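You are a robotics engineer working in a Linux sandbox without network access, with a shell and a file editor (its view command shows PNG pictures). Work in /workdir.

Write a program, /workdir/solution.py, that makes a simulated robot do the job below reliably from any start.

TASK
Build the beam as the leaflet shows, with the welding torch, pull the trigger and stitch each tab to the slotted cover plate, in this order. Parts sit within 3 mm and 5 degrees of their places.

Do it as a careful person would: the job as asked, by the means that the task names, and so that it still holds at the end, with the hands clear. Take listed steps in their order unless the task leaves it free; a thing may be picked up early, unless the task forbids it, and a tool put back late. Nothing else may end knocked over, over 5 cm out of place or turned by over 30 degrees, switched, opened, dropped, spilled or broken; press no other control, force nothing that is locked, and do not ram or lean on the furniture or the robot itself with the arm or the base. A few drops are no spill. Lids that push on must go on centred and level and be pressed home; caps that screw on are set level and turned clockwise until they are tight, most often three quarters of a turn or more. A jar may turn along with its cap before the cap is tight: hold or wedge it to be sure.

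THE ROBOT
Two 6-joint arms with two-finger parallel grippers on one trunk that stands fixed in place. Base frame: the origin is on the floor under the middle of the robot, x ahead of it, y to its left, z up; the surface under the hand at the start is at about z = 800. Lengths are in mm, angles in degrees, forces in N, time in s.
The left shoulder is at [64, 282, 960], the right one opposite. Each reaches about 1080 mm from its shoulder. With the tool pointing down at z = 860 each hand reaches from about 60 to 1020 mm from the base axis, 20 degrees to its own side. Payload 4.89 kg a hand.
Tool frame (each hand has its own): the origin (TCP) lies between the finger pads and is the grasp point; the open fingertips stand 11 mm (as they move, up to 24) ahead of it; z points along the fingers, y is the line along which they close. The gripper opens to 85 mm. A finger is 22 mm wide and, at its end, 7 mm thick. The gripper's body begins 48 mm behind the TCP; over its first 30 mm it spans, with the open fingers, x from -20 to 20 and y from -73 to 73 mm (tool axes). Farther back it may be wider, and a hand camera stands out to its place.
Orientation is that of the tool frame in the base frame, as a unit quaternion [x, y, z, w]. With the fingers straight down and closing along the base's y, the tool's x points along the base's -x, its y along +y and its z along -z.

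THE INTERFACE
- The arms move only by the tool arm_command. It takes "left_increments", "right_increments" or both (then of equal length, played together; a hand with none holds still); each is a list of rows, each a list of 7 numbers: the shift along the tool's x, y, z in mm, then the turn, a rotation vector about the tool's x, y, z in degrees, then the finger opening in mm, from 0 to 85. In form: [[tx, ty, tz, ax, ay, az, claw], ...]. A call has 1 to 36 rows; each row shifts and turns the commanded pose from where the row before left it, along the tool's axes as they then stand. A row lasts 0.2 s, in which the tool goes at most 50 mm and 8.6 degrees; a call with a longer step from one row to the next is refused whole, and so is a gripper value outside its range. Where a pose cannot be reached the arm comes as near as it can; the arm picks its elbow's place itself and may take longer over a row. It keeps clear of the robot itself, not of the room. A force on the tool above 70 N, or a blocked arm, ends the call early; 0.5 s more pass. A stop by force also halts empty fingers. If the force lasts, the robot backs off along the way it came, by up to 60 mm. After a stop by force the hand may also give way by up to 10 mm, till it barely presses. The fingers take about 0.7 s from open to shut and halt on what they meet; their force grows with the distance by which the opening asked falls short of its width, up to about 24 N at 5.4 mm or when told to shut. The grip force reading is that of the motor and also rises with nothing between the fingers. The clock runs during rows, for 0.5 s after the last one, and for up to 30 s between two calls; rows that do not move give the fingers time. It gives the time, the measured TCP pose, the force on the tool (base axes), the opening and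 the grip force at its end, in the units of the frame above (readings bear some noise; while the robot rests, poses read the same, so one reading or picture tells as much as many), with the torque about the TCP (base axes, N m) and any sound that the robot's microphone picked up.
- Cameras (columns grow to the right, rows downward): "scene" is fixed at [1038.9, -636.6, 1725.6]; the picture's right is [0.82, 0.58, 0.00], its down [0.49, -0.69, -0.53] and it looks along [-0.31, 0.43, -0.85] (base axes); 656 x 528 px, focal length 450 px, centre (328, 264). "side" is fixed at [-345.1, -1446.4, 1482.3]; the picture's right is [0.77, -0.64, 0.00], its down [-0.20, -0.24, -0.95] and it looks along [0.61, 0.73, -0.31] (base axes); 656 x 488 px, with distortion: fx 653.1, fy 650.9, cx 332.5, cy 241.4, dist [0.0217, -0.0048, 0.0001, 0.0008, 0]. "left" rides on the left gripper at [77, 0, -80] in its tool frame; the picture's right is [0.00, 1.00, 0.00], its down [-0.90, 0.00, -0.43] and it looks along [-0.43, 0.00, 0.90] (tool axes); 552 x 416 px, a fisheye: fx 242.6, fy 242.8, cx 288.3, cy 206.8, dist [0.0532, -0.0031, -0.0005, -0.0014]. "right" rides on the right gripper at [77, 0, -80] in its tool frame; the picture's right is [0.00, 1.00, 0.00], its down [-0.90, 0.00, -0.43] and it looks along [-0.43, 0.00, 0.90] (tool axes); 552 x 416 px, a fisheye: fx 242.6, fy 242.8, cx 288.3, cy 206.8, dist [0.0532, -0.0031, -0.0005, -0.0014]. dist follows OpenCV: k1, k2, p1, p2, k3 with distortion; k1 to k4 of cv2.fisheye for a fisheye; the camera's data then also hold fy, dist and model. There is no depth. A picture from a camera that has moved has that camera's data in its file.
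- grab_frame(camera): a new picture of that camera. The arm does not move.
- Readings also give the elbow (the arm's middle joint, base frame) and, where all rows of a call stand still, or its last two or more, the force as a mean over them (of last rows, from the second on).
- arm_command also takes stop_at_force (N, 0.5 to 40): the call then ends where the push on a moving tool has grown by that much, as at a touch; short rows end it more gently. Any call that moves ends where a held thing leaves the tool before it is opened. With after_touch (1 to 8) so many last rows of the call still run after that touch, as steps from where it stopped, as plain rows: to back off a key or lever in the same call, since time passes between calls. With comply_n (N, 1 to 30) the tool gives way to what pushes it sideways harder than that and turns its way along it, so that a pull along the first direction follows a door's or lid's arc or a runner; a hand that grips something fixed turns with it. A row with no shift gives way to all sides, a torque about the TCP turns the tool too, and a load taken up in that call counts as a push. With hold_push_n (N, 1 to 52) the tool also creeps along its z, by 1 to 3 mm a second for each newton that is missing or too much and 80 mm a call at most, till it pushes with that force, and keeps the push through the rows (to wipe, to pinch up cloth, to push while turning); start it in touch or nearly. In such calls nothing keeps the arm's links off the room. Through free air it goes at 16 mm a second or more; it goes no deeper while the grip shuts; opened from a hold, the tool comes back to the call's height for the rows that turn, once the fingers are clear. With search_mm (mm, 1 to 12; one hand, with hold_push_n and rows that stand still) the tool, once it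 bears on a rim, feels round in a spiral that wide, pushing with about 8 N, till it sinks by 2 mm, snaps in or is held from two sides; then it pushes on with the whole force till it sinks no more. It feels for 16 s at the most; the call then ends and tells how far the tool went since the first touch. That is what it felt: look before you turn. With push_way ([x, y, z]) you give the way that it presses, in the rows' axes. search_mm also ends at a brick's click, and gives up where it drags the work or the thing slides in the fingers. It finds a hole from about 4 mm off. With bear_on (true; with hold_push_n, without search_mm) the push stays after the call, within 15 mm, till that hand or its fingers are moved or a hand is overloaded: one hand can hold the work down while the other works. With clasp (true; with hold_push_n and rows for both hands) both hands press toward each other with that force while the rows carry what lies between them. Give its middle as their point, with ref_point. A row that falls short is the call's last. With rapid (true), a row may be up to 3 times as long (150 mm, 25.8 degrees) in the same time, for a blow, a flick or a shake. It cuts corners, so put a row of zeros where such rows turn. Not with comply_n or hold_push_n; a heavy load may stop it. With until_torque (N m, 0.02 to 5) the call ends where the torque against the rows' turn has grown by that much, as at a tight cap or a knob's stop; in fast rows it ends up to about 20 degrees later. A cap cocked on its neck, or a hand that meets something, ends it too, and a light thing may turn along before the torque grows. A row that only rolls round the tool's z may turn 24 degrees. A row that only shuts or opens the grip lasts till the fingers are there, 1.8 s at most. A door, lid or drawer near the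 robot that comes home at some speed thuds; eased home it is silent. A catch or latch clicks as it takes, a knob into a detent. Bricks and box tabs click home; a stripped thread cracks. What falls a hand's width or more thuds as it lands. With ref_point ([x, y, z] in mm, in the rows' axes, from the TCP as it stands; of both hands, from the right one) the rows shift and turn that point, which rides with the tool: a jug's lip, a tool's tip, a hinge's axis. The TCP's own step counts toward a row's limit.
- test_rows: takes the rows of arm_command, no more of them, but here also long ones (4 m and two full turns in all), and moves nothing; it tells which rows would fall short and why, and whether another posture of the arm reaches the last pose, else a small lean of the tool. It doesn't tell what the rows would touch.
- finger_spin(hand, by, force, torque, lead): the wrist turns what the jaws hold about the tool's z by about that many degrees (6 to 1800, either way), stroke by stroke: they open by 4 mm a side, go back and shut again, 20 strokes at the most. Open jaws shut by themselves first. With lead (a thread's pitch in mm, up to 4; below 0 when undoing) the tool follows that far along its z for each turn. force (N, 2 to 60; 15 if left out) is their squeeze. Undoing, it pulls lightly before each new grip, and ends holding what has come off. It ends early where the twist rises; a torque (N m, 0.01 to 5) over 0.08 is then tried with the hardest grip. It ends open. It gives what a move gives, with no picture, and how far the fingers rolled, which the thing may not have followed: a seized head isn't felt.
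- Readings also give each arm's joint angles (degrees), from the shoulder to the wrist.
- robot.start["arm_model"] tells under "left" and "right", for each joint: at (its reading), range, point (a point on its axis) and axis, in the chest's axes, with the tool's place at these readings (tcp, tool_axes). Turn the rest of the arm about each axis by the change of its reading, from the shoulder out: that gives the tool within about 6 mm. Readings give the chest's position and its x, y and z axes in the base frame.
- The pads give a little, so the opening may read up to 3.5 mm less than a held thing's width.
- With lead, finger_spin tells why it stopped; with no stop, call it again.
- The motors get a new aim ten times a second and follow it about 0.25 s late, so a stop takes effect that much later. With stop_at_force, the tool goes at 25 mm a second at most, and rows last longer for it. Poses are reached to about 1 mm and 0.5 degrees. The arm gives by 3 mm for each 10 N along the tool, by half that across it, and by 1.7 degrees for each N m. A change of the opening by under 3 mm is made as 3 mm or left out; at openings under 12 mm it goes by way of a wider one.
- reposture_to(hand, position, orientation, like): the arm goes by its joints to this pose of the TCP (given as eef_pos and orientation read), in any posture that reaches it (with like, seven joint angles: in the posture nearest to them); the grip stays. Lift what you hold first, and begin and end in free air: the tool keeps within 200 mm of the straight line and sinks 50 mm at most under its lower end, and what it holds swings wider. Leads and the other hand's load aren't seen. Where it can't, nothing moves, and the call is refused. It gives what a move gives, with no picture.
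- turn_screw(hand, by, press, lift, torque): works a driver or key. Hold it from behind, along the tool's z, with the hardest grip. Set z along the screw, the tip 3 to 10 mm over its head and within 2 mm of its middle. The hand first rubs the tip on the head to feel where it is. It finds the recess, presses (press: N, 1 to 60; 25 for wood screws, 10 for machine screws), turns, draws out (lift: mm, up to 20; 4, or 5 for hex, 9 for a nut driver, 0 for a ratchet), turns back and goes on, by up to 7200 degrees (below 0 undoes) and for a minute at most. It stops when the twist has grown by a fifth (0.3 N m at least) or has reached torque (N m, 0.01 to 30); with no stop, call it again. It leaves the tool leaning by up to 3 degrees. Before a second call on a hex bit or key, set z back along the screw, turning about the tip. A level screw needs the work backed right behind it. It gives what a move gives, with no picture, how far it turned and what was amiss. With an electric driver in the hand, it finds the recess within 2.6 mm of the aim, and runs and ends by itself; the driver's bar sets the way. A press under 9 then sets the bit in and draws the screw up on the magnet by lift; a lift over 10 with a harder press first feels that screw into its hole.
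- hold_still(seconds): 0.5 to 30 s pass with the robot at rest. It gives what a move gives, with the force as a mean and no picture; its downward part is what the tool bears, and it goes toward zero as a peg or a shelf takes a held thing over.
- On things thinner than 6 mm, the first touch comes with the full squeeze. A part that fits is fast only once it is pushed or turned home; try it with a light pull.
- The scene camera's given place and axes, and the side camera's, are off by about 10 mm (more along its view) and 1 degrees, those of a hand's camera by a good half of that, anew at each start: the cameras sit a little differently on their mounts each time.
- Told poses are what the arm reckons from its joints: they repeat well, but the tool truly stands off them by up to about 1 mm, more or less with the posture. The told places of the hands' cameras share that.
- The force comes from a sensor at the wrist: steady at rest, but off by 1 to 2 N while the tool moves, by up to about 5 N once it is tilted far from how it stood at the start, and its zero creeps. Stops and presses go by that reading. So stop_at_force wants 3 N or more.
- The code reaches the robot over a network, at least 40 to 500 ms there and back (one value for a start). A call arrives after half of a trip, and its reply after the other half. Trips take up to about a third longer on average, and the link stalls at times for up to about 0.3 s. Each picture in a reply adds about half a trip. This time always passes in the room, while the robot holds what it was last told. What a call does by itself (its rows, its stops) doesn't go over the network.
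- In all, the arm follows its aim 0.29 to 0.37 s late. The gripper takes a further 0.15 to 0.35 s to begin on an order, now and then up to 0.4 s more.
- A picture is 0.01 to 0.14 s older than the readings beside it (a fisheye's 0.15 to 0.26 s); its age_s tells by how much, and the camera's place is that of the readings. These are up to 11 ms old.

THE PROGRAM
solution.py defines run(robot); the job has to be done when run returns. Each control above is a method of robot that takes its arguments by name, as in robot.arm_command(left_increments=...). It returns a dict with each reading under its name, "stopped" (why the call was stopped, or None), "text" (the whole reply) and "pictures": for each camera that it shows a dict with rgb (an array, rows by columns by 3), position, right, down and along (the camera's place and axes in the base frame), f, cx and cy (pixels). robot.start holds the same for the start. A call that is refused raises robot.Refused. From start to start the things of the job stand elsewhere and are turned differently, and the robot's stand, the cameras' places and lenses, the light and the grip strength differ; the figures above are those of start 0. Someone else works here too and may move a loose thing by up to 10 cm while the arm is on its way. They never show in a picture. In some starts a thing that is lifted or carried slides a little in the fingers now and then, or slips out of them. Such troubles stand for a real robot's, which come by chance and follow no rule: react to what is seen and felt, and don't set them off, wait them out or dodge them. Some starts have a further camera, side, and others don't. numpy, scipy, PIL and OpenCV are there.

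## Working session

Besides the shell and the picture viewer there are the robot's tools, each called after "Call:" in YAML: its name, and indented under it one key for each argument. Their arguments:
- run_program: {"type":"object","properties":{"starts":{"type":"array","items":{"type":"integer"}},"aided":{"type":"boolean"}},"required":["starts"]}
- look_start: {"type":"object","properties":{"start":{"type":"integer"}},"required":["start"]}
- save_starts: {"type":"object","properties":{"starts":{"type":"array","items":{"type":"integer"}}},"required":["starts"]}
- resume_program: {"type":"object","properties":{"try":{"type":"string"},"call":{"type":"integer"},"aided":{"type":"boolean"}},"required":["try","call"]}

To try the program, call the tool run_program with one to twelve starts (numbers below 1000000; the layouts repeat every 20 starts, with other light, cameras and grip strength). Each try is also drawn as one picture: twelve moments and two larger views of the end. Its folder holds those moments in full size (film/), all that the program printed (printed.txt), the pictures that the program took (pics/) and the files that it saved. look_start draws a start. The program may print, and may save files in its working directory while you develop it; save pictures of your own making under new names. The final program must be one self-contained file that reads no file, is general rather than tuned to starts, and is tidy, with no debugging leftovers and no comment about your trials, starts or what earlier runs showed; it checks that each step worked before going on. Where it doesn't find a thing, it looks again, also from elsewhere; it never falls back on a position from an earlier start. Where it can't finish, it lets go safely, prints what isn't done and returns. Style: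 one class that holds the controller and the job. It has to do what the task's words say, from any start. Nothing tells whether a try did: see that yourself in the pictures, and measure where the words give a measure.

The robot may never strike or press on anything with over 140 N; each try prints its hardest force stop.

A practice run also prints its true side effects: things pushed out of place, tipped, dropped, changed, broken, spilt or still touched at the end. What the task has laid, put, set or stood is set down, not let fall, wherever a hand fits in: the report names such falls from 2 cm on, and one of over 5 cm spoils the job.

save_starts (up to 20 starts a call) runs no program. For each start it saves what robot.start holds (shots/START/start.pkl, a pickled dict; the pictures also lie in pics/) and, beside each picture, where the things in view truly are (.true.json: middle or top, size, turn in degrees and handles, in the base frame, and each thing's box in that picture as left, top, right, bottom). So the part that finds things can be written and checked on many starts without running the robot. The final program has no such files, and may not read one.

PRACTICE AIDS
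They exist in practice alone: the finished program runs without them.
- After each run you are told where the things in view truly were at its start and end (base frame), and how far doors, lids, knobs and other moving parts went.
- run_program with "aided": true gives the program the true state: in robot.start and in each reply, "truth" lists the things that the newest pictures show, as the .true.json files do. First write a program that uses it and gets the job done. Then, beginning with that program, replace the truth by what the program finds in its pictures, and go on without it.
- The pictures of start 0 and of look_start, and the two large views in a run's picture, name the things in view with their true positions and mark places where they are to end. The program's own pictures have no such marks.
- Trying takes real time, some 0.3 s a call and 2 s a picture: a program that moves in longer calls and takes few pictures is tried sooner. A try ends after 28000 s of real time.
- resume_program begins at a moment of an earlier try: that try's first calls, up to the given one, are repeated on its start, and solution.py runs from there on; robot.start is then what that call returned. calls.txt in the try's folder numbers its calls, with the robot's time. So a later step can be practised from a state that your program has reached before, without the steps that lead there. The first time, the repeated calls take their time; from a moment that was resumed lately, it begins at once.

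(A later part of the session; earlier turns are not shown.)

Call:
run_program:
  starts: [9,10,12,25]

```text
start 9: the program ran to its end; ended at 674 s after 370 calls; force stops 0; side effects: none; picture: runs/058_start9/film.png
truly, at the start (base frame, mm): long notched rail middle [665.0, 297.0, 829.0], turned 0.0 degrees; long notched rail middle [665.0, 257.0, 829.0], turned 0.0 degrees; short cross rib middle [584.0, 187.0, 831.0], turned -90.0 degrees; short cross rib middle [638.0, 187.0, 831.0], turned -90.0 degrees; short cross rib middle [692.0, 187.0, 831.0], turned -90.0 degrees; short cross rib middle [746.0, 187.0, 831.0], turned -90.0 degrees; slotted cover plate middle [665.0, 91.0, 827.0], turned 0.0 degrees; welding torch middle [795.0, -241.0, 814.0], turned -144.0 degrees; trigger mode dial middle [780.0, 495.0, 1068.0], turned to 0.0 degrees (shut 0.0, open 70.0); welding magnet middle [605.0, 376.0, 808.0], turned 10.0 degrees; gas test button middle [782.0, 562.0, 985.0], slid to -0.0 (shut 0.0, open 4.0); magnetic earth clamp middle [595.0, 515.0, 831.0], turned -90.0 degrees; beam parts board middle [665.0, 185.0, 812.0], turned -90.0 degrees; current dial middle [780.0, 615.0, 1068.0], turned to 100.0 degrees (shut 0.0, open 200.0); welder power switch middle [780.0, 630.0, 985.0], turned to 90.0 degrees (shut 0.0, open 90.0); beam jig middle [635.0, -85.0, 813.0], turned -90.0 degrees
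truly, at the end (base frame, mm): long notched rail middle [615.0, -86.0, 832.0], turned -90.0 degrees; long notched rail middle [655.0, -86.0, 832.0], turned -90.0 degrees; short cross rib middle [635.0, -160.0, 834.0], turned 0.0 degrees; short cross rib middle [635.0, -111.0, 834.0], turned 0.0 degrees; short cross rib middle [635.0, -61.0, 834.0], turned 0.0 degrees; short cross rib middle [635.0, -11.0, 834.0], turned 0.0 degrees; slotted cover plate middle [634.0, -86.0, 854.0], turned -90.0 degrees; welding torch middle [793.0, -240.0, 814.0], turned -144.0 degrees; beam jig middle [635.0, -85.0, 813.0], turned -90.0 degrees; gas nozzle middle [768.0, -66.0, 813.0], turned -144.0 degrees; beam parts board middle [665.0, 185.0, 812.0], turned -90.0 degrees; steel test coupon middle [600.0, -285.0, 803.0], turned -86.0 degrees; steel test coupon middle [720.0, -313.0, 803.0], turned -110.0 degrees; leaflet middle [915.0, 160.0, 933.0], turned -90.0 degrees; wire brush middle [595.0, -550.0, 820.0], turned 93.0 degrees; torch trigger middle [810.0, -317.0, 815.0], slid to -0.0 (shut 0.0, open 4.0)
truly, parts that move: trigger mode dial turns from 0 (shut) to 70 (open) degrees: 0 at the start, 0 to 0 on the way, 0 at the end; gas test button slides from 0 (shut) to 4 (open) mm: -0 at the start, -0 to -0 on the way, -0 at the end; current dial turns from 0 (shut) to 200 (open) degrees: 100 at the start, 100 to 100 on the way, 100 at the end; welder power switch turns from 0 (shut) to 90 (open) degrees: 90 at the start, 90 to 90 on the way, 90 at the end; torch trigger slides from 0 (shut) to 4 (open) mm: -0 at the start, -0 to 4 on the way, -0 at the end
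The beam is built, each tab is stitched and the torch is back in its place.

start 10: the program ran to its end; ended at 674 s after 315 calls; force stops 0; side effects: none; picture: runs/058_start10/film.png
truly, at the start (base frame, mm): long notched rail middle [615.0, 297.0, 829.0], turned 0.0 degrees; long notched rail middle [615.0, 257.0, 829.0], turned 0.0 degrees; short cross rib middle [534.0, 187.0, 831.0], turned -90.0 degrees; short cross rib middle [588.0, 187.0, 831.0], turned -90.0 degrees; short cross rib middle [642.0, 187.0, 831.0], turned -90.0 degrees; short cross rib middle [696.0, 187.0, 831.0], turned -90.0 degrees; slotted cover plate middle [615.0, 91.0, 827.0], turned 0.0 degrees; welding torch middle [745.0, -241.0, 814.0], turned -144.0 degrees; trigger mode dial middle [730.0, 495.0, 1068.0], turned to 0.0 degrees (shut 0.0, open 70.0); gas test button middle [732.0, 562.0, 985.0], slid to -0.0 (shut 0.0, open 4.0); current dial middle [730.0, 615.0, 1068.0], turned to 100.0 degrees (shut 0.0, open 200.0); welder power switch middle [730.0, 630.0, 985.0], turned to 90.0 degrees (shut 0.0, open 90.0); beam jig middle [585.0, -85.0, 813.0], turned -90.0 degrees; steel test coupon middle [550.0, -285.0, 803.0], turned -86.0 degrees; welding magnet middle [555.0, 376.0, 808.0], turned 10.0 degrees; magnetic earth clamp middle [545.0, 515.0, 831.0], turned -90.0 degrees
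truly, at the end (base frame, mm): long notched rail middle [565.0, -85.0, 832.0], turned -90.0 degrees; long notched rail middle [605.0, -85.0, 832.0], turned -90.0 degrees; short cross rib middle [586.0, -160.0, 834.0], turned 0.0 degrees; short cross rib middle [586.0, -110.0, 834.0], turned 0.0 degrees; short cross rib middle [586.0, -60.0, 834.0], turned 0.0 degrees; short cross rib middle [585.0, -10.0, 834.0], turned 0.0 degrees; slotted cover plate middle [585.0, -86.0, 854.0], turned -90.0 degrees; welding torch middle [742.0, -240.0, 814.0], turned -144.0 degrees; beam jig middle [585.0, -85.0, 813.0], turned -90.0 degrees; gas nozzle middle [717.0, -66.0, 813.0], turned -144.0 degrees; beam parts board middle [615.0, 185.0, 812.0], turned -90.0 degrees; steel test coupon middle [550.0, -285.0, 803.0], turned -86.0 degrees; steel test coupon middle [704.0, -303.0, 803.0], turned -96.0 degrees; wire brush middle [545.0, -550.0, 820.0], turned 93.0 degrees; leaflet middle [865.0, 160.0, 933.0], turned -90.0 degrees; torch trigger middle [759.0, -316.0, 815.0], slid to -0.0 (shut 0.0, open 4.0)
truly, parts that move: trigger mode dial turns from 0 (shut) to 70 (open) degrees: 0 at the start, 0 to 0 on the way, 0 at the end; gas test button slides from 0 (shut) to 4 (open) mm: -0 at the start, -0 to -0 on the way, -0 at the end; current dial turns from 0 (shut) to 200 (open) degrees: 100 at the start, 100 to 100 on the way, 100 at the end; welder power switch turns from 0 (shut) to 90 (open) degrees: 90 at the start, 90 to 90 on the way, 90 at the end; torch trigger slides from 0 (shut) to 4 (open) mm: -0 at the start, -0 to 4 on the way, -0 at the end
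The beam is built, each tab is stitched and the torch is back in its place.

start 12: the program ran to its end; ended at 837 s after 421 calls; force stops 0; side effects: none; picture: runs/058_start12/film.png
truly, at the start (base frame, mm): long notched rail middle [715.0, 397.0, 829.0], turned 0.0 degrees; long notched rail middle [715.0, 357.0, 829.0], turned 0.0 degrees; short cross rib middle [634.0, 287.0, 831.0], turned -90.0 degrees; short cross rib middle [688.0, 287.0, 831.0], turned -90.0 degrees; short cross rib middle [742.0, 287.0, 831.0], turned -90.0 degrees; short cross rib middle [796.0, 287.0, 831.0], turned -90.0 degrees; slotted cover plate middle [715.0, 191.0, 827.0], turned 0.0 degrees; welding torch middle [845.0, -141.0, 814.0], turned -144.0 degrees; steel test coupon middle [650.0, -185.0, 803.0], turned -86.0 degrees; beam jig middle [685.0, 15.0, 813.0], turned -90.0 degrees; gas nozzle middle [820.0, 33.0, 813.0], turned -144.0 degrees; steel test coupon middle [810.0, -208.0, 803.0], turned -114.0 degrees; welding magnet middle [655.0, 476.0, 808.0], turned 10.0 degrees; torch trigger middle [861.0, -218.0, 815.0], slid to -0.0 (shut 0.0, open 4.0); trigger mode dial middle [830.0, 595.0, 1068.0], turned to 0.0 degrees (shut 0.0, open 70.0); beam parts board middle [715.0, 285.0, 812.0], turned -90.0 degrees
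truly, at the end (base frame, mm): long notched rail middle [665.0, 14.0, 832.0], turned -90.0 degrees; long notched rail middle [705.0, 14.0, 832.0], turned -90.0 degrees; short cross rib middle [686.0, -61.0, 834.0], turned 0.0 degrees; short cross rib middle [685.0, -11.0, 834.0], turned 0.0 degrees; short cross rib middle [685.0, 39.0, 834.0], turned 0.0 degrees; short cross rib middle [685.0, 89.0, 834.0], turned 0.0 degrees; slotted cover plate middle [685.0, 14.0, 854.0], turned -90.0 degrees; welding torch middle [843.0, -141.0, 814.0], turned -143.0 degrees; beam jig middle [685.0, 14.0, 813.0], turned -90.0 degrees; gas nozzle middle [817.0, 33.0, 813.0], turned -143.0 degrees; beam parts board middle [715.0, 285.0, 812.0], turned -90.0 degrees; steel test coupon middle [650.0, -185.0, 803.0], turned -86.0 degrees; steel test coupon middle [810.0, -208.0, 803.0], turned -114.0 degrees; leaflet middle [965.0, 260.0, 933.0], turned -90.0 degrees; torch trigger middle [859.0, -218.0, 815.0], slid to -0.0 (shut 0.0, open 4.0); wire brush middle [645.0, -450.0, 820.0], turned 93.0 degrees
truly, parts that move: torch trigger slides from 0 (shut) to 4 (open) mm: -0 at the start, -0 to 4 on the way, -0 at the end; trigger mode dial turns from 0 (shut) to 70 (open) degrees: 0 at the start, 0 to 0 on the way, 0 at the end; gas test button slides from 0 (shut) to 4 (open) mm: -0 at the start, -0 to -0 on the way, -0 at the end; current dial turns from 0 (shut) to 200 (open) degrees: 100 at the start, 100 to 100 on the way, 100 at the end; welder power switch turns from 0 (shut) to 90 (open) degrees: 90 at the start, 90 to 90 on the way, 90 at the end
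Stitching was broken off: the beam is not where it was.
The beam is built, each tab is stitched and the torch is back in its place.

start 25: the program ran to its end; ended at 706 s after 328 calls; force stops 0; side effects: none; picture: runs/058_start25/film.png
truly, at the start (base frame, mm): long notched rail middle [715.0, 197.0, 829.0], turned 0.0 degrees; long notched rail middle [715.0, 157.0, 829.0], turned 0.0 degrees; short cross rib middle [634.0, 87.0, 831.0], turned -90.0 degrees; short cross rib middle [688.0, 87.0, 831.0], turned -90.0 degrees; short cross rib middle [742.0, 87.0, 831.0], turned -90.0 degrees; short cross rib middle [796.0, 87.0, 831.0], turned -90.0 degrees; slotted cover plate middle [715.0, -9.0, 827.0], turned 0.0 degrees; welding torch middle [845.0, -341.0, 814.0], turned -144.0 degrees; welding magnet middle [655.0, 276.0, 808.0], turned 10.0 degrees; beam jig middle [685.0, -185.0, 813.0], turned -90.0 degrees; magnetic earth clamp middle [645.0, 415.0, 831.0], turned -90.0 degrees; steel test coupon middle [650.0, -385.0, 803.0], turned -86.0 degrees; beam parts board middle [715.0, 85.0, 812.0], turned -90.0 degrees; gas nozzle middle [820.0, -167.0, 813.0], turned -144.0 degrees; steel test coupon middle [773.0, -418.0, 803.0], turned -118.0 degrees; torch trigger middle [861.0, -418.0, 815.0], slid to -0.0 (shut 0.0, open 4.0)
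truly, at the end (base frame, mm): long notched rail middle [665.0, -185.0, 832.0], turned -90.0 degrees; long notched rail middle [705.0, -185.0, 832.0], turned -90.0 degrees; short cross rib middle [686.0, -260.0, 834.0], turned 0.0 degrees; short cross rib middle [686.0, -210.0, 834.0], turned 0.0 degrees; short cross rib middle [685.0, -160.0, 834.0], turned 0.0 degrees; short cross rib middle [685.0, -110.0, 834.0], turned 1.0 degrees; slotted cover plate middle [685.0, -185.0, 854.0], turned -90.0 degrees; welding torch middle [842.0, -341.0, 814.0], turned -143.0 degrees; beam jig middle [685.0, -185.0, 813.0], turned -90.0 degrees; gas nozzle middle [815.0, -167.0, 813.0], turned -143.0 degrees; beam parts board middle [715.0, 85.0, 812.0], turned -90.0 degrees; steel test coupon middle [650.0, -385.0, 803.0], turned -86.0 degrees; steel test coupon middle [773.0, -418.0, 803.0], turned -118.0 degrees; leaflet middle [965.0, 60.0, 933.0], turned -90.0 degrees; flat steel plate middle [954.0, -323.0, 803.0], turned -95.0 degrees; torch trigger middle [859.0, -417.0, 815.0], slid to -0.0 (shut 0.0, open 4.0)
truly, parts that move: torch trigger slides from 0 (shut) to 4 (open) mm: -0 at the start, -0 to 4.1 on the way, -0 at the end; gas test button slides from 0 (shut) to 4 (open) mm: -0 at the start, -0 to -0 on the way, -0 at the end; current dial turns from 0 (shut) to 200 (open) degrees: 100 at the start, 100 to 100 on the way, 100 at the end; trigger mode dial turns from 0 (shut) to 70 (open) degrees: 0 at the start, 0 to 0 on the way, 0 at the end; welder power switch turns from 0 (shut) to 90 (open) degrees: 90 at the start, 90 to 90 on the way, 90 at the end
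The beam is built, each tab is stitched and the torch is back in its place.
```

```bash
cd /workdir; ls; ls src dev; wc -l src/*.py; ls runs | tail -20
```

```text
__pycache__
dev
pics
runs
shots
solution.py
src
start0
dev:
base.py
bd.py
beads.py
cnt.py
crop.py
dbg.py
e1.py
e10.py
e11.py
e12.py
e13.py
e14.py
e15.py
e16.py
e17.py
e18.py
e19.py
e2.py
e20.py
e21.py
e22.py
e23.py
e24.py
e25.py
e26.py
e27.py
e3.py
e4.py
e5.py
e6.py
e7.py
e8.py
e9.py
full.py
glow.py
k1.py
k2.py
k3.py
k4.py
k5.py
k6.py
k7.py
k8.py
kin.py
m004left.pkl
mk.sh
off.py
r1.py
r10.py
r11.py
r2.py
r3.py
r4.py
r5.py
r6.py
r7.py
r8.py
r9.py
show.py
t1.py
t10.py
t11.py
t12.py
t13.py
t14.py
t15.py
t16.py
t17.py
t18.py
t19.py
t2.py
t20.py
t21.py
t22.py
t23.py
t24.py
t25.py
t26.py
t27.py
t28.py
t29.py
t3.py
t30.py
t31.py
t32.py
t33.py
t4.py
t5.py
t6.py
t7.py
t8.py
t9.py
torchfit.pkl
tx.py
vis.py

src:
p0_head.py
p1_move.py
p2_see.py
p3_find.py
p4_build.py
p5_torch.py
p6_weld.py
p7_job.py
p9_run.py
  161 src/p0_head.py
  146 src/p1_move.py
  198 src/p2_see.py
  137 src/p3_find.py
  164 src/p4_build.py
  140 src/p5_torch.py
  125 src/p6_weld.py
   47 src/p7_job.py
    4 src/p9_run.py
 1122 total
042_start2
043_start2
044_start2
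045_start6
046_start6
047_start2
048_start15
049_start15
050_start15
051_start15
052_start6
053_start15
054_start15
055_start15
056_start2
057_start15
058_start10
058_start12
058_start25
058_start9
```

```bash
cd /workdir; cat src/p0_head.py src/p1_move.py
```

```text
"""Builds the tab-and-slot beam in its jig, then stitches each tab to the cover plate with the welding torch.

Everything is measured with the hand cameras by fitting edge models of the things to their pictures.
Poses are 4 x 4 matrices; lengths are in mm, angles in degrees.
"""
from types import SimpleNamespace

import cv2
import numpy as np
from scipy.optimize import least_squares
from scipy.spatial.transform import Rotation


def vec(*values):
    return np.array(values, float)


def unit(v):
    return v / (np.linalg.norm(v, axis=-1, keepdims=True) + 1e-12)


def pose(x=0., y=0., z=0., rx=0., ry=0., rz=0.):
    """A shift and a rotation vector as a pose."""
    T = np.eye(4)
    T[:3, :3] = Rotation.from_rotvec([rx, ry, rz], degrees=True).as_matrix()
    T[:3, 3] = x, y, z
    return T


def parts_of(T):
    """The six numbers that give this pose."""
    return np.r_[T[:3, 3], Rotation.from_matrix(T[:3, :3]).as_rotvec(degrees=True)]


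def inv(T):
    return np.linalg.inv(T)


def apply(T, points):
    return np.asarray(points, float) @ T[:3, :3].T + T[:3, 3]


def placed(T, position):
    """The orientation of T at another position."""
    T = T.copy()
    T[:3, 3] = position
    return T


def between(start, goal, share, about=None):
    """The pose at this share of the way from start to goal, on which the origin or the point about goes straight."""
    pivot = pose() if about is None else pose(*apply(inv(start), about))
    return start @ pivot @ pose(*share * parts_of(inv(start @ pivot) @ goal @ pivot)) @ inv(pivot)


def heading(T):
    return np.degrees(np.arctan2(T[1, 0], T[0, 0]))


def spread(**spans):
    """A grid of changes of pose; each of x, y, z, rx, ry, rz that is named takes (farthest, step)."""
    axes = [np.arange(-far, far + step / 2, step)
            for far, step in (spans.get(name, (0, 1)) for name in ('x', 'y', 'z', 'rx', 'ry', 'rz'))]
    return np.stack(np.meshgrid(*axes), -1).reshape(-1, 6)


def solid(boxes, step=5.):
    """A model made of boxes (x0, x1, y0, y1, z0, z1), with points along the outer edges of their union."""
    boxes = np.sort(np.array(boxes, float).reshape(-1, 3, 2), axis=2)
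    points, ways, outward = [], [], []
    for box in boxes:
        for k in range(3):
            i, j = (k + 1) % 3, (k + 2) % 3
            count = max(1, round(np.ptp(box[k]) / step))
            for side_i in (0, 1):
                for side_j in (0, 1):
                    p, out = np.zeros((count, 3)), np.zeros((count, 3))
                    p[:, k] = box[k, 0] + (np.arange(count) + .5) / count * np.ptp(box[k])
                    p[:, i], p[:, j] = box[i, side_i], box[j, side_j]
                    out[:, i], out[:, j] = 2 * side_i - 1, 2 * side_j - 1
                    beside = [p + .05 * out * (1 - 2 * np.eye(3)[flip]) for flip in (i, j, k)]
                    covered = np.array([((q[:, None] > boxes[..., 0]) & (q[:, None] < boxes[..., 1])).all(2).any(1)
                                        for q in beside]).any(0)
                    points += list(p[~covered])
                    outward += list(out[~covered])
                    ways += [np.eye(3)[k]] * int((~covered).sum())
    return SimpleNamespace(boxes=boxes, points=np.array(points), ways=np.array(ways), outward=np.array(outward),
                           flanks=None)


def lathed(flanks, rings, core, step=3.):
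    """A model that is round about x, from its flanks (x0, radius0, x1, radius1), edges (x, radius) and core box."""
    turn = np.radians(np.arange(0, 360, 12))
    circle = np.stack([0 * turn, np.cos(turn), np.sin(turn)], 1)
    outward = np.concatenate([circle] * len(rings))
    points = np.concatenate([vec(x, 0, 0) + radius * circle for x, radius in rings])
    samples = [(x0 + k * (x1 - x0), r0 + k * (r1 - r0), (r1 - r0) / (x1 - x0)) for x0, r0, x1, r1 in flanks
               for k in np.arange(.5 * step, x1 - x0, step) / (x1 - x0)]
    return SimpleNamespace(boxes=vec(*core).reshape(1, 3, 2), points=points, ways=np.cross(vec(1, 0, 0), outward),
                           outward=outward, flanks=np.array(samples))


def comb(length, gaps, width):
    """The stretches of a length that remain between gaps of this width."""
    cuts = [-length / 2] + [g + s * width / 2 for g in gaps for s in (-1, 1)] + [length / 2]
    return list(zip(cuts[::2], cuts[1::2]))


# Each thing's x runs along its length, and its origin is in the middle of its underside.
TABLE_Z = 800.
STATIONS = (-75., -25., 25., 75.)
RAIL = solid([(-100, 100, -2, 2, 0, 20)] + [(a, b, -2, 2, 20, 38.6) for a, b in comb(200, STATIONS, 4.8)]
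             + [(a, b, -2, 2, 38.6, 40) for a, b in comb(200, STATIONS, 7)], 4)
RIB = solid([(-35, 35, -2, 2, 20, 40), (-10, 10, -2, 2, 40, 43.6), (-9, 9, -1.1, 1.1, 43.6, 45)]
            + [(a, b, -2, 2, 0, 20) for a, b in comb(70, (-20, 20), 4.8)], 3)
COVER = solid([(-100, 100, s * 10.85, s * 25, 0, 5) for s in (-1, 1)]
              + [(a, b, -10.85, 10.85, 0, 5) for a, b in comb(200, STATIONS, 5.7)], 2.5)
JIG = solid([(-120, 120, -60, 60, 0, 12)]
            + [(e * 88, e * 100.7, y + s * 2.7, y + s * 8, 12, 26) for e in (-1, 1) for y in (-20, 20) for s in (-1, 1)]
            + [(e * 100.7, e * 105.7, y - 8, y + 8, 12, 26) for e in (-1, 1) for y in (-20, 20)], 4)
RAIL_HOLDERS, RIB_HOLDERS = (72, 112), (-81, -27, 27, 81)
BOARD = solid([(-115, 115, -130, 130, 0, 9)] + [(-104, 104, y - 6.5, y + 6.5, 9, 18) for y in RAIL_HOLDERS]
              + [(x - 6.5, x + 6.5, -37, 41, 9, 18) for x in RIB_HOLDERS], 7)

HERE = np.eye(4)

# The torch's x runs along its handle, and its y points to the trigger. The nozzle's origin is the wire's tip.
HANDLE = lathed([(-54, 15.3, -42, 17.4), (9, 16.5, 21, 16.2), (21, 16.2, 45, 18), (45, 18, 65, 17.6),
                 (65, 17.6, 79, 14.8), (83, 15, 89, 15)], [(81.5, 14.7), (91.5, 13.7)], (-58, 92, -11, 11, -11, 11))
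TRIGGER = solid([(26.2, 61.4, 19.8, 25.8, -5, 5)], 3)
NOZZLE = lathed([(-89, 10.5, -77, 12), (-64, 13.7, -54, 13.6), (-49, 11.4, -33, 11), (-33, 11, -15, 9.1)],
                [(-92.8, 8.4), (-72.8, 12.3), (-13, 8.6)], (-92, -14, -5, 5, -5, 5), 2)
TIP = pose(317.8, 91.5, 0, rz=38)
TORCH = [(HANDLE, HERE), (TRIGGER, HERE), (NOZZLE, TIP)]
LYING = pose(z=16.3, ry=.55)
NECK = TIP @ pose(-104)
CARRY_GRIP = pose(-7, 0, 8.5, ry=-15) @ pose(rx=180)
NECK_GRIP = NECK @ pose(ry=-10) @ pose(z=5, rx=180)
TRIGGER_GRIP = pose(38, 2, -23, rx=180)

NOZZLE_SCREEN = vec(-100, -11, -12, 12, -12, 12, -13, 1, -1.2, 1.2, -1.2, 1.2).reshape(2, 3, 2)
COVER_TOP = 57.
STRIKE, FINISH = 13., -9.5  # across the plate: just beyond one end of a slot, and at the other end of its tab
WELDING = vec(-8, 38, 29)  # the torch's yaw, pitch and roll
BEAD = vec(-8, 8, -16, 21, 57.5, 58).reshape(1, 3, 2)

DOWN = np.diag([-1., 1., -1., 1.])
CAMERA_AT = vec(77, 0, -80)
CAMERA_ALONG = vec(-.43, 0, .903)
CAMERA_OFFSET = vec(0, -35.1, -105.3)  # CAMERA_AT along the camera's own axes
WRIST = vec(-45, 100, -45, 45, -300, -65).reshape(1, 3, 2)
CARRY_Z = 925.
FEELING = ((0, 0), (.8, 0), (-.8, 0), (0, 1), (0, -1), (1.6, 0), (-1.6, 0), (1, 1), (-1, -1), (1, -1), (-1, 1))
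HANDS = ('left', 'right')


class Trouble(Exception):
    """A step did not work."""


class BeamJob:
    """The controller and the job."""

    def __init__(self, robot):
        self.robot = robot
        self.last = robot.start
        self.aim = {hand: self.measured(hand) for hand in HANDS}
        self.opening = {hand: min(85., self.width(hand)) for hand in HANDS}
        self.axis = {hand: vec(*robot.start['arm_model'][hand]['point'][0][:2]) for hand in HANDS}
        self.mount = {hand: HERE for hand in (*HANDS, None)}
        self.jig = self.board = self.torch = self.torch_home = self.in_left = self.in_right = None
        self.open_tabs, self.struck = sorted(STATIONS, reverse=True), set()
        self.parts = (
            [SimpleNamespace(name='rail', model=RAIL, home=pose(0, y, 9), place=pose(0, at, 12), thick=4,
                             grip=46, entry=14) for y, at in zip(RAIL_HOLDERS, (-20, 20))]
            + [SimpleNamespace(name='rib', model=RIB, home=pose(x, 2, 9, rz=90), place=pose(at, 0, 12, rz=90),
                               thick=4, grip=46, entry=40) for x, at in zip(RIB_HOLDERS, STATIONS)]
            + [SimpleNamespace(name='cover plate', model=COVER, home=pose(0, -94, 25), place=pose(0, 0, 52),
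                               thick=50, grip=13, entry=5)])
        for part in self.parts:
            part.state = 'waiting'

    # ------------------------------------------------------------------ moving

    def measured(self, hand):
        T = np.eye(4)
        T[:3, :3] = Rotation.from_quat(self.last[hand + '_orientation']).as_matrix()
        return placed(T, self.last[hand + '_eef_pos'])

    def width(self, hand):
        return self.last[hand + '_grip_width']

    def send(self, paths, **options):
        """Plays a row to each pose of each hand's path. Returns why the robot stopped early, or None.

        The robot takes shifts to a tenth of a millimetre, so each row makes up for the rounding of the one before.
        """
        for first in range(0, max(map(len, paths.values())), 36):
            rows = {hand + '_increments': [] for hand in paths}
            for hand, path in paths.items():
                for T in path[first:first + 36]:
                    change = parts_of(inv(self.aim[hand]) @ T)
                    row = [*change[:3].round(1).tolist(), *change[3:].round(2).tolist()]
                    self.aim[hand] = self.aim[hand] @ pose(*row)
                    rows[hand + '_increments'].append([*row, float(self.opening[hand])])
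            self.last = self.robot.arm_command(**rows, **options)
            if self.last['stopped']:
                self.aim.update({hand: self.measured(hand) for hand in paths})
                break
            short = [hand for hand in paths if f'{hand} hand out of reach' in self.last['text']]
            if short:
                self.note('SHORT', {h: (parts_of(self.aim[h]), parts_of(self.measured(h)), self.last[h + '_joint angles']) for h in short})
                missed = max(np.linalg.norm((self.aim[hand] - self.measured(hand))[:3, 3]) for hand in short)
                self.last = self.robot.hold_still(seconds=1)
                self.aim.update({hand: self.measured(hand) for hand in short})
                if missed > 20:
                    raise Trouble('a pose is out of reach')
        return self.last['stopped']

    def move(self, goals, step=35., turn=8., rest=0, about=None, **options):
        """Takes each hand straight to its goal; about is a point that rides along and goes straight instead.

        Returns why the move stopped early, or None.
        """
        starts = {hand: self.aim[hand] for hand in goals}
        lags = {hand: starts[hand][:3, 3] - self.measured(hand)[:3, 3] for hand in goals}
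        count = 1
        for hand, goal in goals.items():
            change = parts_of(inv(starts[hand]) @ goal)
            angle, arm = np.linalg.norm(change[3:]), 0 if about is None else np.linalg.norm(about - goal[:3, 3])
            length = max(np.linalg.norm(change[:3]), np.radians(angle) * arm)
            count = max(count, int(np.ceil(max(length / step, angle / turn))))
        stopped = self.send({hand: [between(starts[hand], goal, min(1, (k + 1) / count), about)
                                    for k in range(count + rest)] for hand, goal in goals.items()}, **options)
        if stopped and 'on the row' in stopped:
            for hand, goal in goals.items():
                way = goal[:3, 3] - starts[hand][:3, 3]
                done = (self.measured(hand)[:3, 3] + lags[hand] - starts[hand][:3, 3]) @ way / max(way @ way, 1e-6)
                self.aim[hand] = between(starts[hand], goal, np.clip(done, 0, 1))
        return stopped

    def go(self, hand, goal, opening=None, **options):
        if opening is not None:
            self.opening[hand] = opening
        return self.move({hand: goal}, **options)

    def shifted(self, hand, goal):
        """The pose to command so that the measured pose becomes goal, given how the arm lags its aim now."""
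        here, aim = self.measured(hand), self.aim[hand]
        return placed(goal @ inv(here) @ aim, aim[:3, 3] + goal[:3, 3] - here[:3, 3])

    def settle(self, hand, goal):
        """Brings the measured pose onto goal as closely as the arm allows, unless something holds it off."""
        for _ in range(4):
            error, lag = (parts_of(inv(self.measured(hand)) @ T) for T in (goal, self.aim[hand]))
            if np.linalg.norm(error[:3]) < .2 and np.linalg.norm(error[3:]) < .1:
                return
            if np.linalg.norm(lag[:3]) > 4:
                self.go(hand, goal, step=15, rest=2)
                return
            if self.go(hand, self.shifted(hand, goal), step=15, rest=2):
                return

    def grip(self, hand, opening):
        self.go(hand, self.aim[hand], opening, rest=5)
        return self.width(hand)

    def rise(self, hand, height, step=20):
        if self.aim[hand][2, 3] < height - 1:
            return self.go(hand, placed(self.aim[hand], [*self.aim[hand][:2, 3], height]), step=step)

    def overreach(self, hand, goal):
        """By how much the wrist would lie beyond its comfortable reach."""
        wrist = apply(goal, vec(0, 0, -242)) - (*self.axis[hand], 960)
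        radius = np.sqrt(wrist[:2] @ wrist[:2] - 127 ** 2)
        turn = np.arctan2(wrist[1], wrist[0]) + np.sign(self.axis[hand][1]) * np.arctan2(127, radius)
        link = 100 * unit(np.cross(vec(np.sin(turn), -np.cos(turn), 0), goal[:3, 2]))
        return np.hypot(radius - link[:2] @ vec(np.cos(turn), np.sin(turn)), wrist[2] - link[2]) - 805

    def reachable(self, hand, goal):
        """The goal, drawn in toward the arm as far as its reach demands."""
        inward = unit(self.axis[hand] - apply(goal, vec(0, 0, -242))[:2])
        return pose(*inward * max(0., self.overreach(hand, goal) + 10)) @ goal

    def park(self, hand):
        side = np.sign(self.axis[hand][1])
        goal = pose(400, side * 400, 1060) @ DOWN
        if not np.allclose(self.aim[hand], goal, atol=.2):
            self.rise(hand, 960)
            self.go(hand, goal, step=45)

    def picture(self, hand):
        return self.view_of(self.robot.grab_frame(camera=hand)['pictures'][hand], hand)

    def look_from(self, hand, goal, opening=None):
        self.go(hand, self.reachable(hand, goal), opening, step=45, rest=2)
        lag = parts_of(inv(self.measured(hand)) @ self.aim[hand])
        if np.linalg.norm(lag[:3]) > 1.8 or np.linalg.norm(lag[3:]) > .8:
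            self.last = self.robot.hold_still(seconds=.5)
            self.note('SYNC', hand, lag, parts_of(inv(self.measured(hand)) @ self.aim[hand]))
            self.aim[hand] = self.measured(hand)
        return self.picture(hand)

    def look_at(self, hand, target, distance, yaw=0., tilt=0., opening=None):
        turned = pose(rz=yaw) @ pose(ry=tilt) @ DOWN
        goal = placed(turned, target - turned[:3, :3] @ (CAMERA_AT + distance * CAMERA_ALONG))
        return self.look_from(hand, goal, opening)
```

```bash
cd /workdir; cat src/p2_see.py src/p3_find.py
```

```text
    # ------------------------------------------------------------------ seeing

    def view_of(self, picture, hand=None):
        """A picture with its camera's told pose and, for a hand camera, the outline of the gripper before it."""
        told = np.eye(4)
        told[:3] = np.array([picture[key] for key in ('right', 'down', 'along', 'position')], float).T
        left, _, right = np.linalg.svd(told[:3, :3])
        told[:3, :3] = left @ right
        rgb = np.asarray(picture['rgb'], np.float32)
        view = SimpleNamespace(hand=hand, told=told, rgb=rgb / max(np.percentile(rgb, 85), 30.),
                               focal=vec(picture['f'], picture.get('fy', picture['f'])),
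                               centre=vec(picture['cx'], picture['cy']), dist=picture.get('dist'),
                               fisheye=picture.get('model') == 'fisheye', tool=None, screens=[])
        if hand:
            view.tool = self.measured(hand)
            told[:3, 3] = view.tool[:3, 3] + told[:3, :3] @ CAMERA_OFFSET
            view.screens = [(self.gripper_boxes(self.width(h)), self.measured(h)) for h in HANDS]
            view.screens += [(WRIST, self.measured(h)) for h in HANDS if h != hand]
        return view

    @staticmethod
    def gripper_boxes(opening):
        half, tip = opening / 2, 25 - 13 * (opening / 85) ** 2
        boxes = [(-24, 24, -48, 48, -120, -45)]
        for s in (-1, 1):
            boxes += [(-13, 13, s * (half - .5), s * (half + 11), tip - 42, tip + 2),
                      (-15, 15, s * (half + 2), s * (half + 20), tip - 45, tip - 12),
                      (-21, 21, s * max(half - 22, 3), s * (half + 42), -75, tip - 38)]
        return np.sort(np.array(boxes, float).reshape(-1, 3, 2), axis=2)

    def camera(self, view):
        return view.told @ self.mount[view.hand] if view.hand else view.told

    def project(self, view, points, camera=None):
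        """Pixels of base-frame points."""
        camera = self.camera(view) if camera is None else camera
        p = (points - camera[:3, 3]) @ camera[:3, :3]
        if not view.fisheye:
            return view.centre + view.focal * p[..., :2] / np.maximum(p[..., 2:], 1e-6)
        r = np.hypot(p[..., 0], p[..., 1]) + 1e-9
        angle = np.arctan2(r, p[..., 2])
        bent = angle * (1 + angle ** 2 * np.polyval(view.dist[3::-1], np.minimum(angle, 1.4) ** 2))
        return view.centre + view.focal * p[..., :2] * (bent / r)[..., None]

    @staticmethod
    def in_picture(view, pixels, margin=5):
        height, width = view.rgb.shape[:2]
        inside = ((pixels > margin) & (pixels < vec(width, height) - 1 - margin)).all(-1)
        if view.fisheye:
            inside &= np.linalg.norm(pixels - view.centre, axis=-1) < .5 * width - 4 - margin
        return inside

    def in_sight(self, view, points, screens=()):
        """Which points are in the picture and hidden by none of the (boxes, pose) screens."""
        clear = self.in_picture(view, self.project(view, points))
        for boxes, T in [*view.screens, *screens]:
            back = inv(T)
            eye = apply(back, self.camera(view)[:3, 3])
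            rays = apply(back, points) - eye
            rays = np.where(np.abs(rays) < 1e-9, 1e-9, rays)
            hits = (boxes[None] - eye[:, None]) / rays[:, None, :, None]
            enter, leave = hits.min(3).max(2), hits.max(3).min(2)
            clear &= ~((enter < leave) & (enter < 1) & (leave > 0)).any(1)
        return clear

    @staticmethod
    def round_edges(model, eye):
        """The near halves of a lathed model's rings, and its silhouette, as seen from eye."""
        near = (unit(eye - model.points) * model.outward).sum(1) > .2
        edges = [(model.points[near], model.ways[near], model.outward[near])]
        x, radius, slope = model.flanks.T[..., None]
        axis, toward = vec(1, 0, 0), unit(eye * (0, 1, 1))
        lean = np.clip((radius + slope * (eye[0] - x)) / np.hypot(eye[1], eye[2]), -1, 1)
        for side in (-1, 1):
            out = lean * toward + side * np.sqrt(1 - lean ** 2) * np.cross(axis, toward)
            edges.append((x * axis + radius * out, axis + slope * out, out))
        return [np.concatenate(column) for column in zip(*edges)]

    def outline(self, view, things, T, screens=()):
        """Points and directions, in the frame T, of the edges that this view shows of the (model, pose) things."""
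        screens = [*screens, *[(model.boxes, T @ at) for model, at in things]]
        points, ways = [], []
        for model, at in things:
            p, way, out = model.points, model.ways, model.outward
            if model.flanks is not None:
                p, way, out = self.round_edges(model, apply(inv(T @ at), self.camera(view)[:3, 3]))
            shown = self.in_sight(view, apply(T @ at, p + .05 * out), screens)
            points.append(apply(at, p[shown]))
            ways.append(way[shown] @ at[:3, :3].T)
        return np.concatenate(points), np.concatenate(ways)

    def across(self, view, points, ways, T):
        """Pixels of edge points, and the direction across each edge in the picture."""
        pixels = self.project(view, apply(T, points))
        along = unit(self.project(view, apply(T, points + .5 * ways)) - pixels)
        return pixels, along[:, ::-1] * (1, -1)

    @staticmethod
    def sample(image, pixels):
        pixels = pixels.astype(np.float32)
        return cv2.remap(image, pixels[..., 0], pixels[..., 1], cv2.INTER_LINEAR, borderMode=cv2.BORDER_REPLICATE)

    def nearest_edges(self, view, pixels, normals, reach):
        """How far along its normal the picture's edge lies from each pixel, and how strong it is."""
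        steps = np.arange(-reach - 1.5, reach + 1.6, .5)
        lines = pixels[:, None] + steps[:, None] * normals[:, None]
        along = (normals[:, ::-1] * (-1, 1))[:, None]
        profile = np.mean([self.sample(view.rgb, lines + k * along) for k in (-2, -1, 0, 1, 2)], axis=0)
        slope = np.linalg.norm(profile[:, 3:] - profile[:, :-3], axis=2)
        before, here, after = slope[:, :-2], slope[:, 1:-1], slope[:, 2:]
        steps = -reach - .25 + .5 * np.arange(here.shape[1])
        merit = np.where((here >= before) & (here > after), np.sqrt(here) * np.exp(-(steps / reach) ** 2), 0)
        best = np.arange(len(pixels)), merit.argmax(1)
        bend = np.minimum(before[best] - 2 * here[best] + after[best], -1e-6)
        offset = steps[best[1]] + .25 * np.clip((before[best] - after[best]) / bend, -1, 1)
        return offset, np.where(merit[best] > 0, here[best], 0)

    def fit(self, views, things, T, slack, reaches=(5, 3, 2, 2), screens=(), calibrate=False):
        """Refines the pose T of rigidly joined things; slack tells how far each of its six numbers may give.

        With calibrate, the mount of the views' camera is refined too. Returns the pose and the share of the
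        expected edges that the pictures confirm.
        """
        slack = vec(*slack, *([8, 8, 8, 1, 1, 1] if calibrate else [0] * 6))
        free, change, hand = slack > 0, np.zeros(12), views[0].hand
        start, mount = T, self.mount[hand]
        share = 0.
        for reach in reaches:
            matches = []
            for view in views:
                points, ways = self.outline(view, things, T, screens)
                if len(points):
                    pixels, normals = self.across(view, points, ways, T)
                    offset, strength = self.nearest_edges(view, pixels, normals, reach)
                    matches.append((view, points, normals, (pixels * normals).sum(1) + offset,
                                    np.clip((strength - .025) / .08, 0, 1)))
            if not matches:
                return T, 0.

            def misses(x):
                change[free] = x
                moved, mounted = start @ pose(*change[:6]), mount @ pose(*change[6:])
                return np.concatenate([
                    (self.project(v, apply(moved, p), v.told @ mounted if calibrate else None) * n).sum(1) - edge
                    for v, p, n, edge, _ in matches])

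            weight = np.concatenate([m[4] for m in matches])
            x = change[free].copy()
            for _ in range(4):
                miss = misses(x)
                slopes = np.array([(misses(x + .01 * e) - miss) / .01 for e in np.eye(len(x))]).T
                trust = weight / (1 + (miss / (.3 * reach)) ** 2) ** 2
                stiffness = np.diag(2 / slack[free] ** 2)
                x = x - np.linalg.solve(slopes.T @ (trust[:, None] * slopes) + stiffness,
                                        slopes.T @ (trust * miss) + stiffness @ x)
            share = float(np.mean((np.abs(misses(x)) < 1) & (weight > .15)))
            T = start @ pose(*change[:6])
            if calibrate:
                self.mount[hand] = mount @ pose(*change[6:])
        return T, share

    def ranked(self, views, things, T, changes, blur=1., screens=(), count=1):
        """Of the poses T @ change, so many distinct ones whose edges lie best on those of the pictures."""
        changes = np.asarray(changes, float)
        poses = np.tile(HERE, (len(changes), 1, 1))
        poses[:, :3, :3] = Rotation.from_rotvec(changes[:, 3:], degrees=True).as_matrix()
        poses[:, :3, 3] = changes[:, :3]
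        poses, score, marks = T @ poses, np.zeros(len(changes)), [np.zeros((len(changes), 1, 2))]
        for view in views:
            points, ways = self.outline(view, things, T, screens)
            if not len(points):
                continue
            keep = np.linspace(0, len(points) - 1, min(len(points), 300)).astype(int)
            points, normals = points[keep], self.across(view, points[keep], ways[keep], T)[1]
            soft = cv2.GaussianBlur(view.rgb, (0, 0), blur)
            pixels = self.project(view, points @ poses[:, :3, :3].transpose(0, 2, 1) + poses[:, None, :3, 3])
            step = self.sample(soft, pixels + blur * normals) - self.sample(soft, pixels - blur * normals)
            score += (np.tanh(np.linalg.norm(step, axis=2) / .2) * self.in_picture(view, pixels)).sum(1)
            marks.append(pixels[:, ::10])
        marks, best = np.concatenate(marks, 1), []
        while len(best) < count and score.max() >= 0:
            best.append(poses[score.argmax()])
            score[np.linalg.norm(marks - marks[score.argmax()], axis=2).max(1) < 5 * blur] = -1
        return best

    def best_of(self, *arguments):
        return self.ranked(*arguments)[0]

    def lock_on(self, views, things, T, changes, blur, slack):
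        """Fits things from the pose T and then from the likeliest changes of it, till a fit is convincing."""
        best = self.fit(views, things, T, slack, (5, 4, 3, 2, 2))
        if best[1] < .85:
            for start in self.ranked(views, things, T, changes, blur, count=30):
                best = max(best, self.fit(views, things, start, slack, (5, 4, 3, 2, 2)), key=lambda fit: fit[1])
                if best[1] > .85:
                    break
        return best[0]

    # ------------------------------------------------------------------ finding

    def candidates(self, view, probes, height, centre, radius, yaws, count=5):
        """Likely poses on the table of a thing whose plan view shows each probe's cue (cue, x, y, length, width)."""
        cell = 2.5
        ticks = np.arange(-radius, radius + cell, cell)
        plan = np.stack([*np.meshgrid(ticks, ticks), np.full((len(ticks),) * 2, height)], -1)
        found = []
        for yaw in yaws:
            T = pose(centre[0], centre[1], TABLE_Z, rz=yaw)
            pixels = self.project(view, apply(T, plan))
            photo = cv2.GaussianBlur(self.sample(view.rgb, pixels), (0, 0), .7)
            eye = apply(inv(T), self.camera(view)[:3, 3])
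            steep = np.linalg.norm(plan - eye, axis=2) < 2.3 * eye[2]
            inside = (self.in_picture(view, pixels) & steep).astype(np.float32)
            tint = photo / (photo.sum(2, keepdims=True) + .15)
            tint /= np.median(tint[inside > 0], axis=0) if inside.any() else 1
            cues = {'dark': lambda: np.clip((.65 - photo.max(2)) / .3, 0, 1),
                    'red': lambda: np.clip((tint[..., 0] - tint[..., 1:].max(2) - .15) / .5, 0, 1),
                    'blue': lambda: np.clip((tint[..., 2] - tint[..., :2].max(2) - .1) / .35, 0, 1),
                    'end': lambda: np.tanh(np.linalg.norm(cv2.Sobel(photo, -1, 1, 0), axis=2) / .7),
                    'side': lambda: np.tanh(np.linalg.norm(cv2.Sobel(photo, -1, 0, 1), axis=2) / .7)}
            cues = {name: cues[name]() * inside for name in {probe[0] for probe in probes}}
            score = 0
            for name, x, y, length, width in probes:
                mean = cv2.blur(cues[name], (max(1, round(length / cell)), max(1, round(width / cell))))
                mean = cv2.warpAffine(mean, np.float32([[1, 0, -x / cell], [0, 1, -y / cell]]), mean.shape[::-1])
                score = score + np.sqrt(np.maximum(mean, 0))
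            peaks = np.argwhere(score == cv2.dilate(score, np.ones((9, 9), np.uint8)))
            for row, column in sorted(peaks, key=lambda p: -score[p[0], p[1]])[:3]:
                found.append((score[row, column], T @ pose(ticks[column], ticks[row])))
        best = []
        for _, T in sorted(found, key=lambda f: -f[0]):
            if len(best) < count and all(np.linalg.norm(T[:3, 3] - B[:3, 3]) > 15 or T[:3, 0] @ B[:3, 0] < .97
                                         for B in best):
                best.append(T)
        return best

    @staticmethod
    def rectangle(length, width):
        """Probes for the four sides of a rectangle."""
        return ([('side', x * length / 4, y * width / 2, length / 2, 4) for x in (-1, 1) for y in (-1, 1)]
                + [('end', x * length / 2, 0, 4, width) for x in (-1, 1)])

    def track(self, view, things, T, far=0., screens=()):
        """Fits things that stand on the table near the pose T, first trying shifts of up to far."""
        if far:
            T = self.best_of([view], things, T, spread(x=(far, 2.5), y=(far, 2.5), rz=(3, 1.5)), 1.5, screens)
        return self.fit([view], things, T, (10, 10, 0, 0, 0, 5), (4, 3, 2, 2), screens)

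    def things_of(self, what):
        """The (model, pose) things that make up the jig, the board or the lying torch as they are now."""
        if what == 'jig':
            return [(JIG, HERE)] + [(part.model, part.place) for part in self.parts if part.state == 'placed']
        if what == 'board':
            return [(BOARD, HERE)] + [(part.model, part.home) for part in self.parts if part.state == 'waiting']
        return [(model, LYING @ at) for model, at in TORCH]

    def spot(self, view, what):
        """Searches all of this view for the jig, the board or the torch. False if it is not there."""
        flips, height = [HERE], 10
        if what == 'jig':
            probes, yaws = self.rectangle(240, 120), np.arange(0, 180, 4)
            probes += [('dark', x, 0, 100, 100) for x in (-55, 55)] + [('red', x, 0, 25, 60) for x in (-97, 97)]
        elif what == 'board':
            probes, yaws, flips = self.rectangle(230, 260), np.arange(-90, 90, 4), [HERE, pose(rz=180)]
        else:
            probes = [('dark', -20, 0, 60, 24), ('dark', 45, 0, 60, 24), ('red', 44, 23, 32, 5), ('blue', 87, 0, 8, 24)]
            yaws, height = np.arange(0, 360, 4), 20
        best, merit = None, .55
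        for rank, T in enumerate(self.candidates(view, probes, height, view.tool[:2, 3], 420, yaws, 3)):
            for flip in flips:
                fitted, share = self.track(view, self.things_of(what), T @ flip, 7.5)
                if share - .1 * rank > merit:
                    best, merit = fitted, share - .1 * rank
        self.note('spot', what, merit)
        if best is not None:
            setattr(self, what, best @ pose(rz=180) if what == 'jig' and best[1, 0] < 0 else best)
        return best is not None

    def find(self, hand, what):
        """Looks for the jig, the board or the torch from high above, from one place after another."""
        known = getattr(self, what)
        first = vec(650, {'jig': -100, 'board': 170, 'torch': -350}[what]) if known is None else known[:2, 3]
        farthest = (800 if first[1] < -200 else 720, 280)
        self.rise(hand, 960)
        for offset in ((0, 0), (-70, -90), (-70, 90), (90, 0), (-160, 0)):
            if self.spot(self.look_from(hand, pose(*np.minimum(first + offset, farthest), 1100) @ DOWN), what):
                return
        raise Trouble(f'the {what} was not found')

    def refresh(self, view, what, screens=()):
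        """Measures the jig, the board or the torch anew in a close view; False if it is not about where it was."""
        for far in (0, 12.5):
            T, share = self.track(view, self.things_of(what), getattr(self, what), far, screens)
            self.note('refresh', what, parts_of(inv(getattr(self, what)) @ T)[[0, 1, 5]], share)
            if share > .62:
                setattr(self, what, T)
                return True
        return False

    def calibrate(self, hand):
        """Finds how the hand's camera truly sits on its mount, from several views of the empty jig."""
        jig = [(JIG, HERE)]
        changes = spread(x=(15, 3), y=(15, 3), z=(8, 8), rz=(1.5, 1.5))
        corners = JIG.points[::20]
        for attempt in range(3):
            self.mount[hand] = HERE
            if attempt or self.jig is None:
                self.find(hand, 'jig')
            seen = []
            for yaw, tilt, along, distance in ((0, 0, 0, 210), (-90, 0, 30, 190), (0, 0, 90, 165), (0, -25, 0, 210),
                                               (0, 0, -90, 165), (80, 0, -30, 190)):
                view = self.look_at(hand, apply(self.jig, vec(along, 0, 12)), distance, yaw, tilt, 85)
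                T = self.best_of([view], jig, self.jig, changes, 2)
                T, share = self.fit([view], jig, T, (10, 10, 10, 1, 1, 2))
                if share > .5:
                    seen.append((view, T))
            if len(seen) < 5:
                continue

            def misses(x):
                return np.concatenate([
                    self.project(v, apply(self.jig @ pose(x[6], x[7], rz=x[8]), corners), v.told @ pose(*x[:6]))
                    - self.project(v, apply(T, corners)) for v, T in seen]).ravel()

            x = least_squares(misses, np.zeros(9), loss='soft_l1').x
            self.mount[hand], T = pose(*x[:6]), self.jig @ pose(x[6], x[7], rz=x[8])
            views = [view for view, _ in seen]
            for _ in range(2):
                T = self.fit(views, jig, T, (10, 10, .3, 0, 0, 2), (3, 2, 2), calibrate=True)[0]
            singles = [self.fit([view], jig, T, (5, 5, 0, 0, 0, 2), (3, 2)) for view in views]
            if all(share > .6 and np.linalg.norm(single[:3, 3] - T[:3, 3]) < 1.2 for single, share in singles):
                self.jig = placed(T, [*T[:2, 3], TABLE_Z])
                return
        raise Trouble(f'the {hand} camera could not be calibrated')
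```

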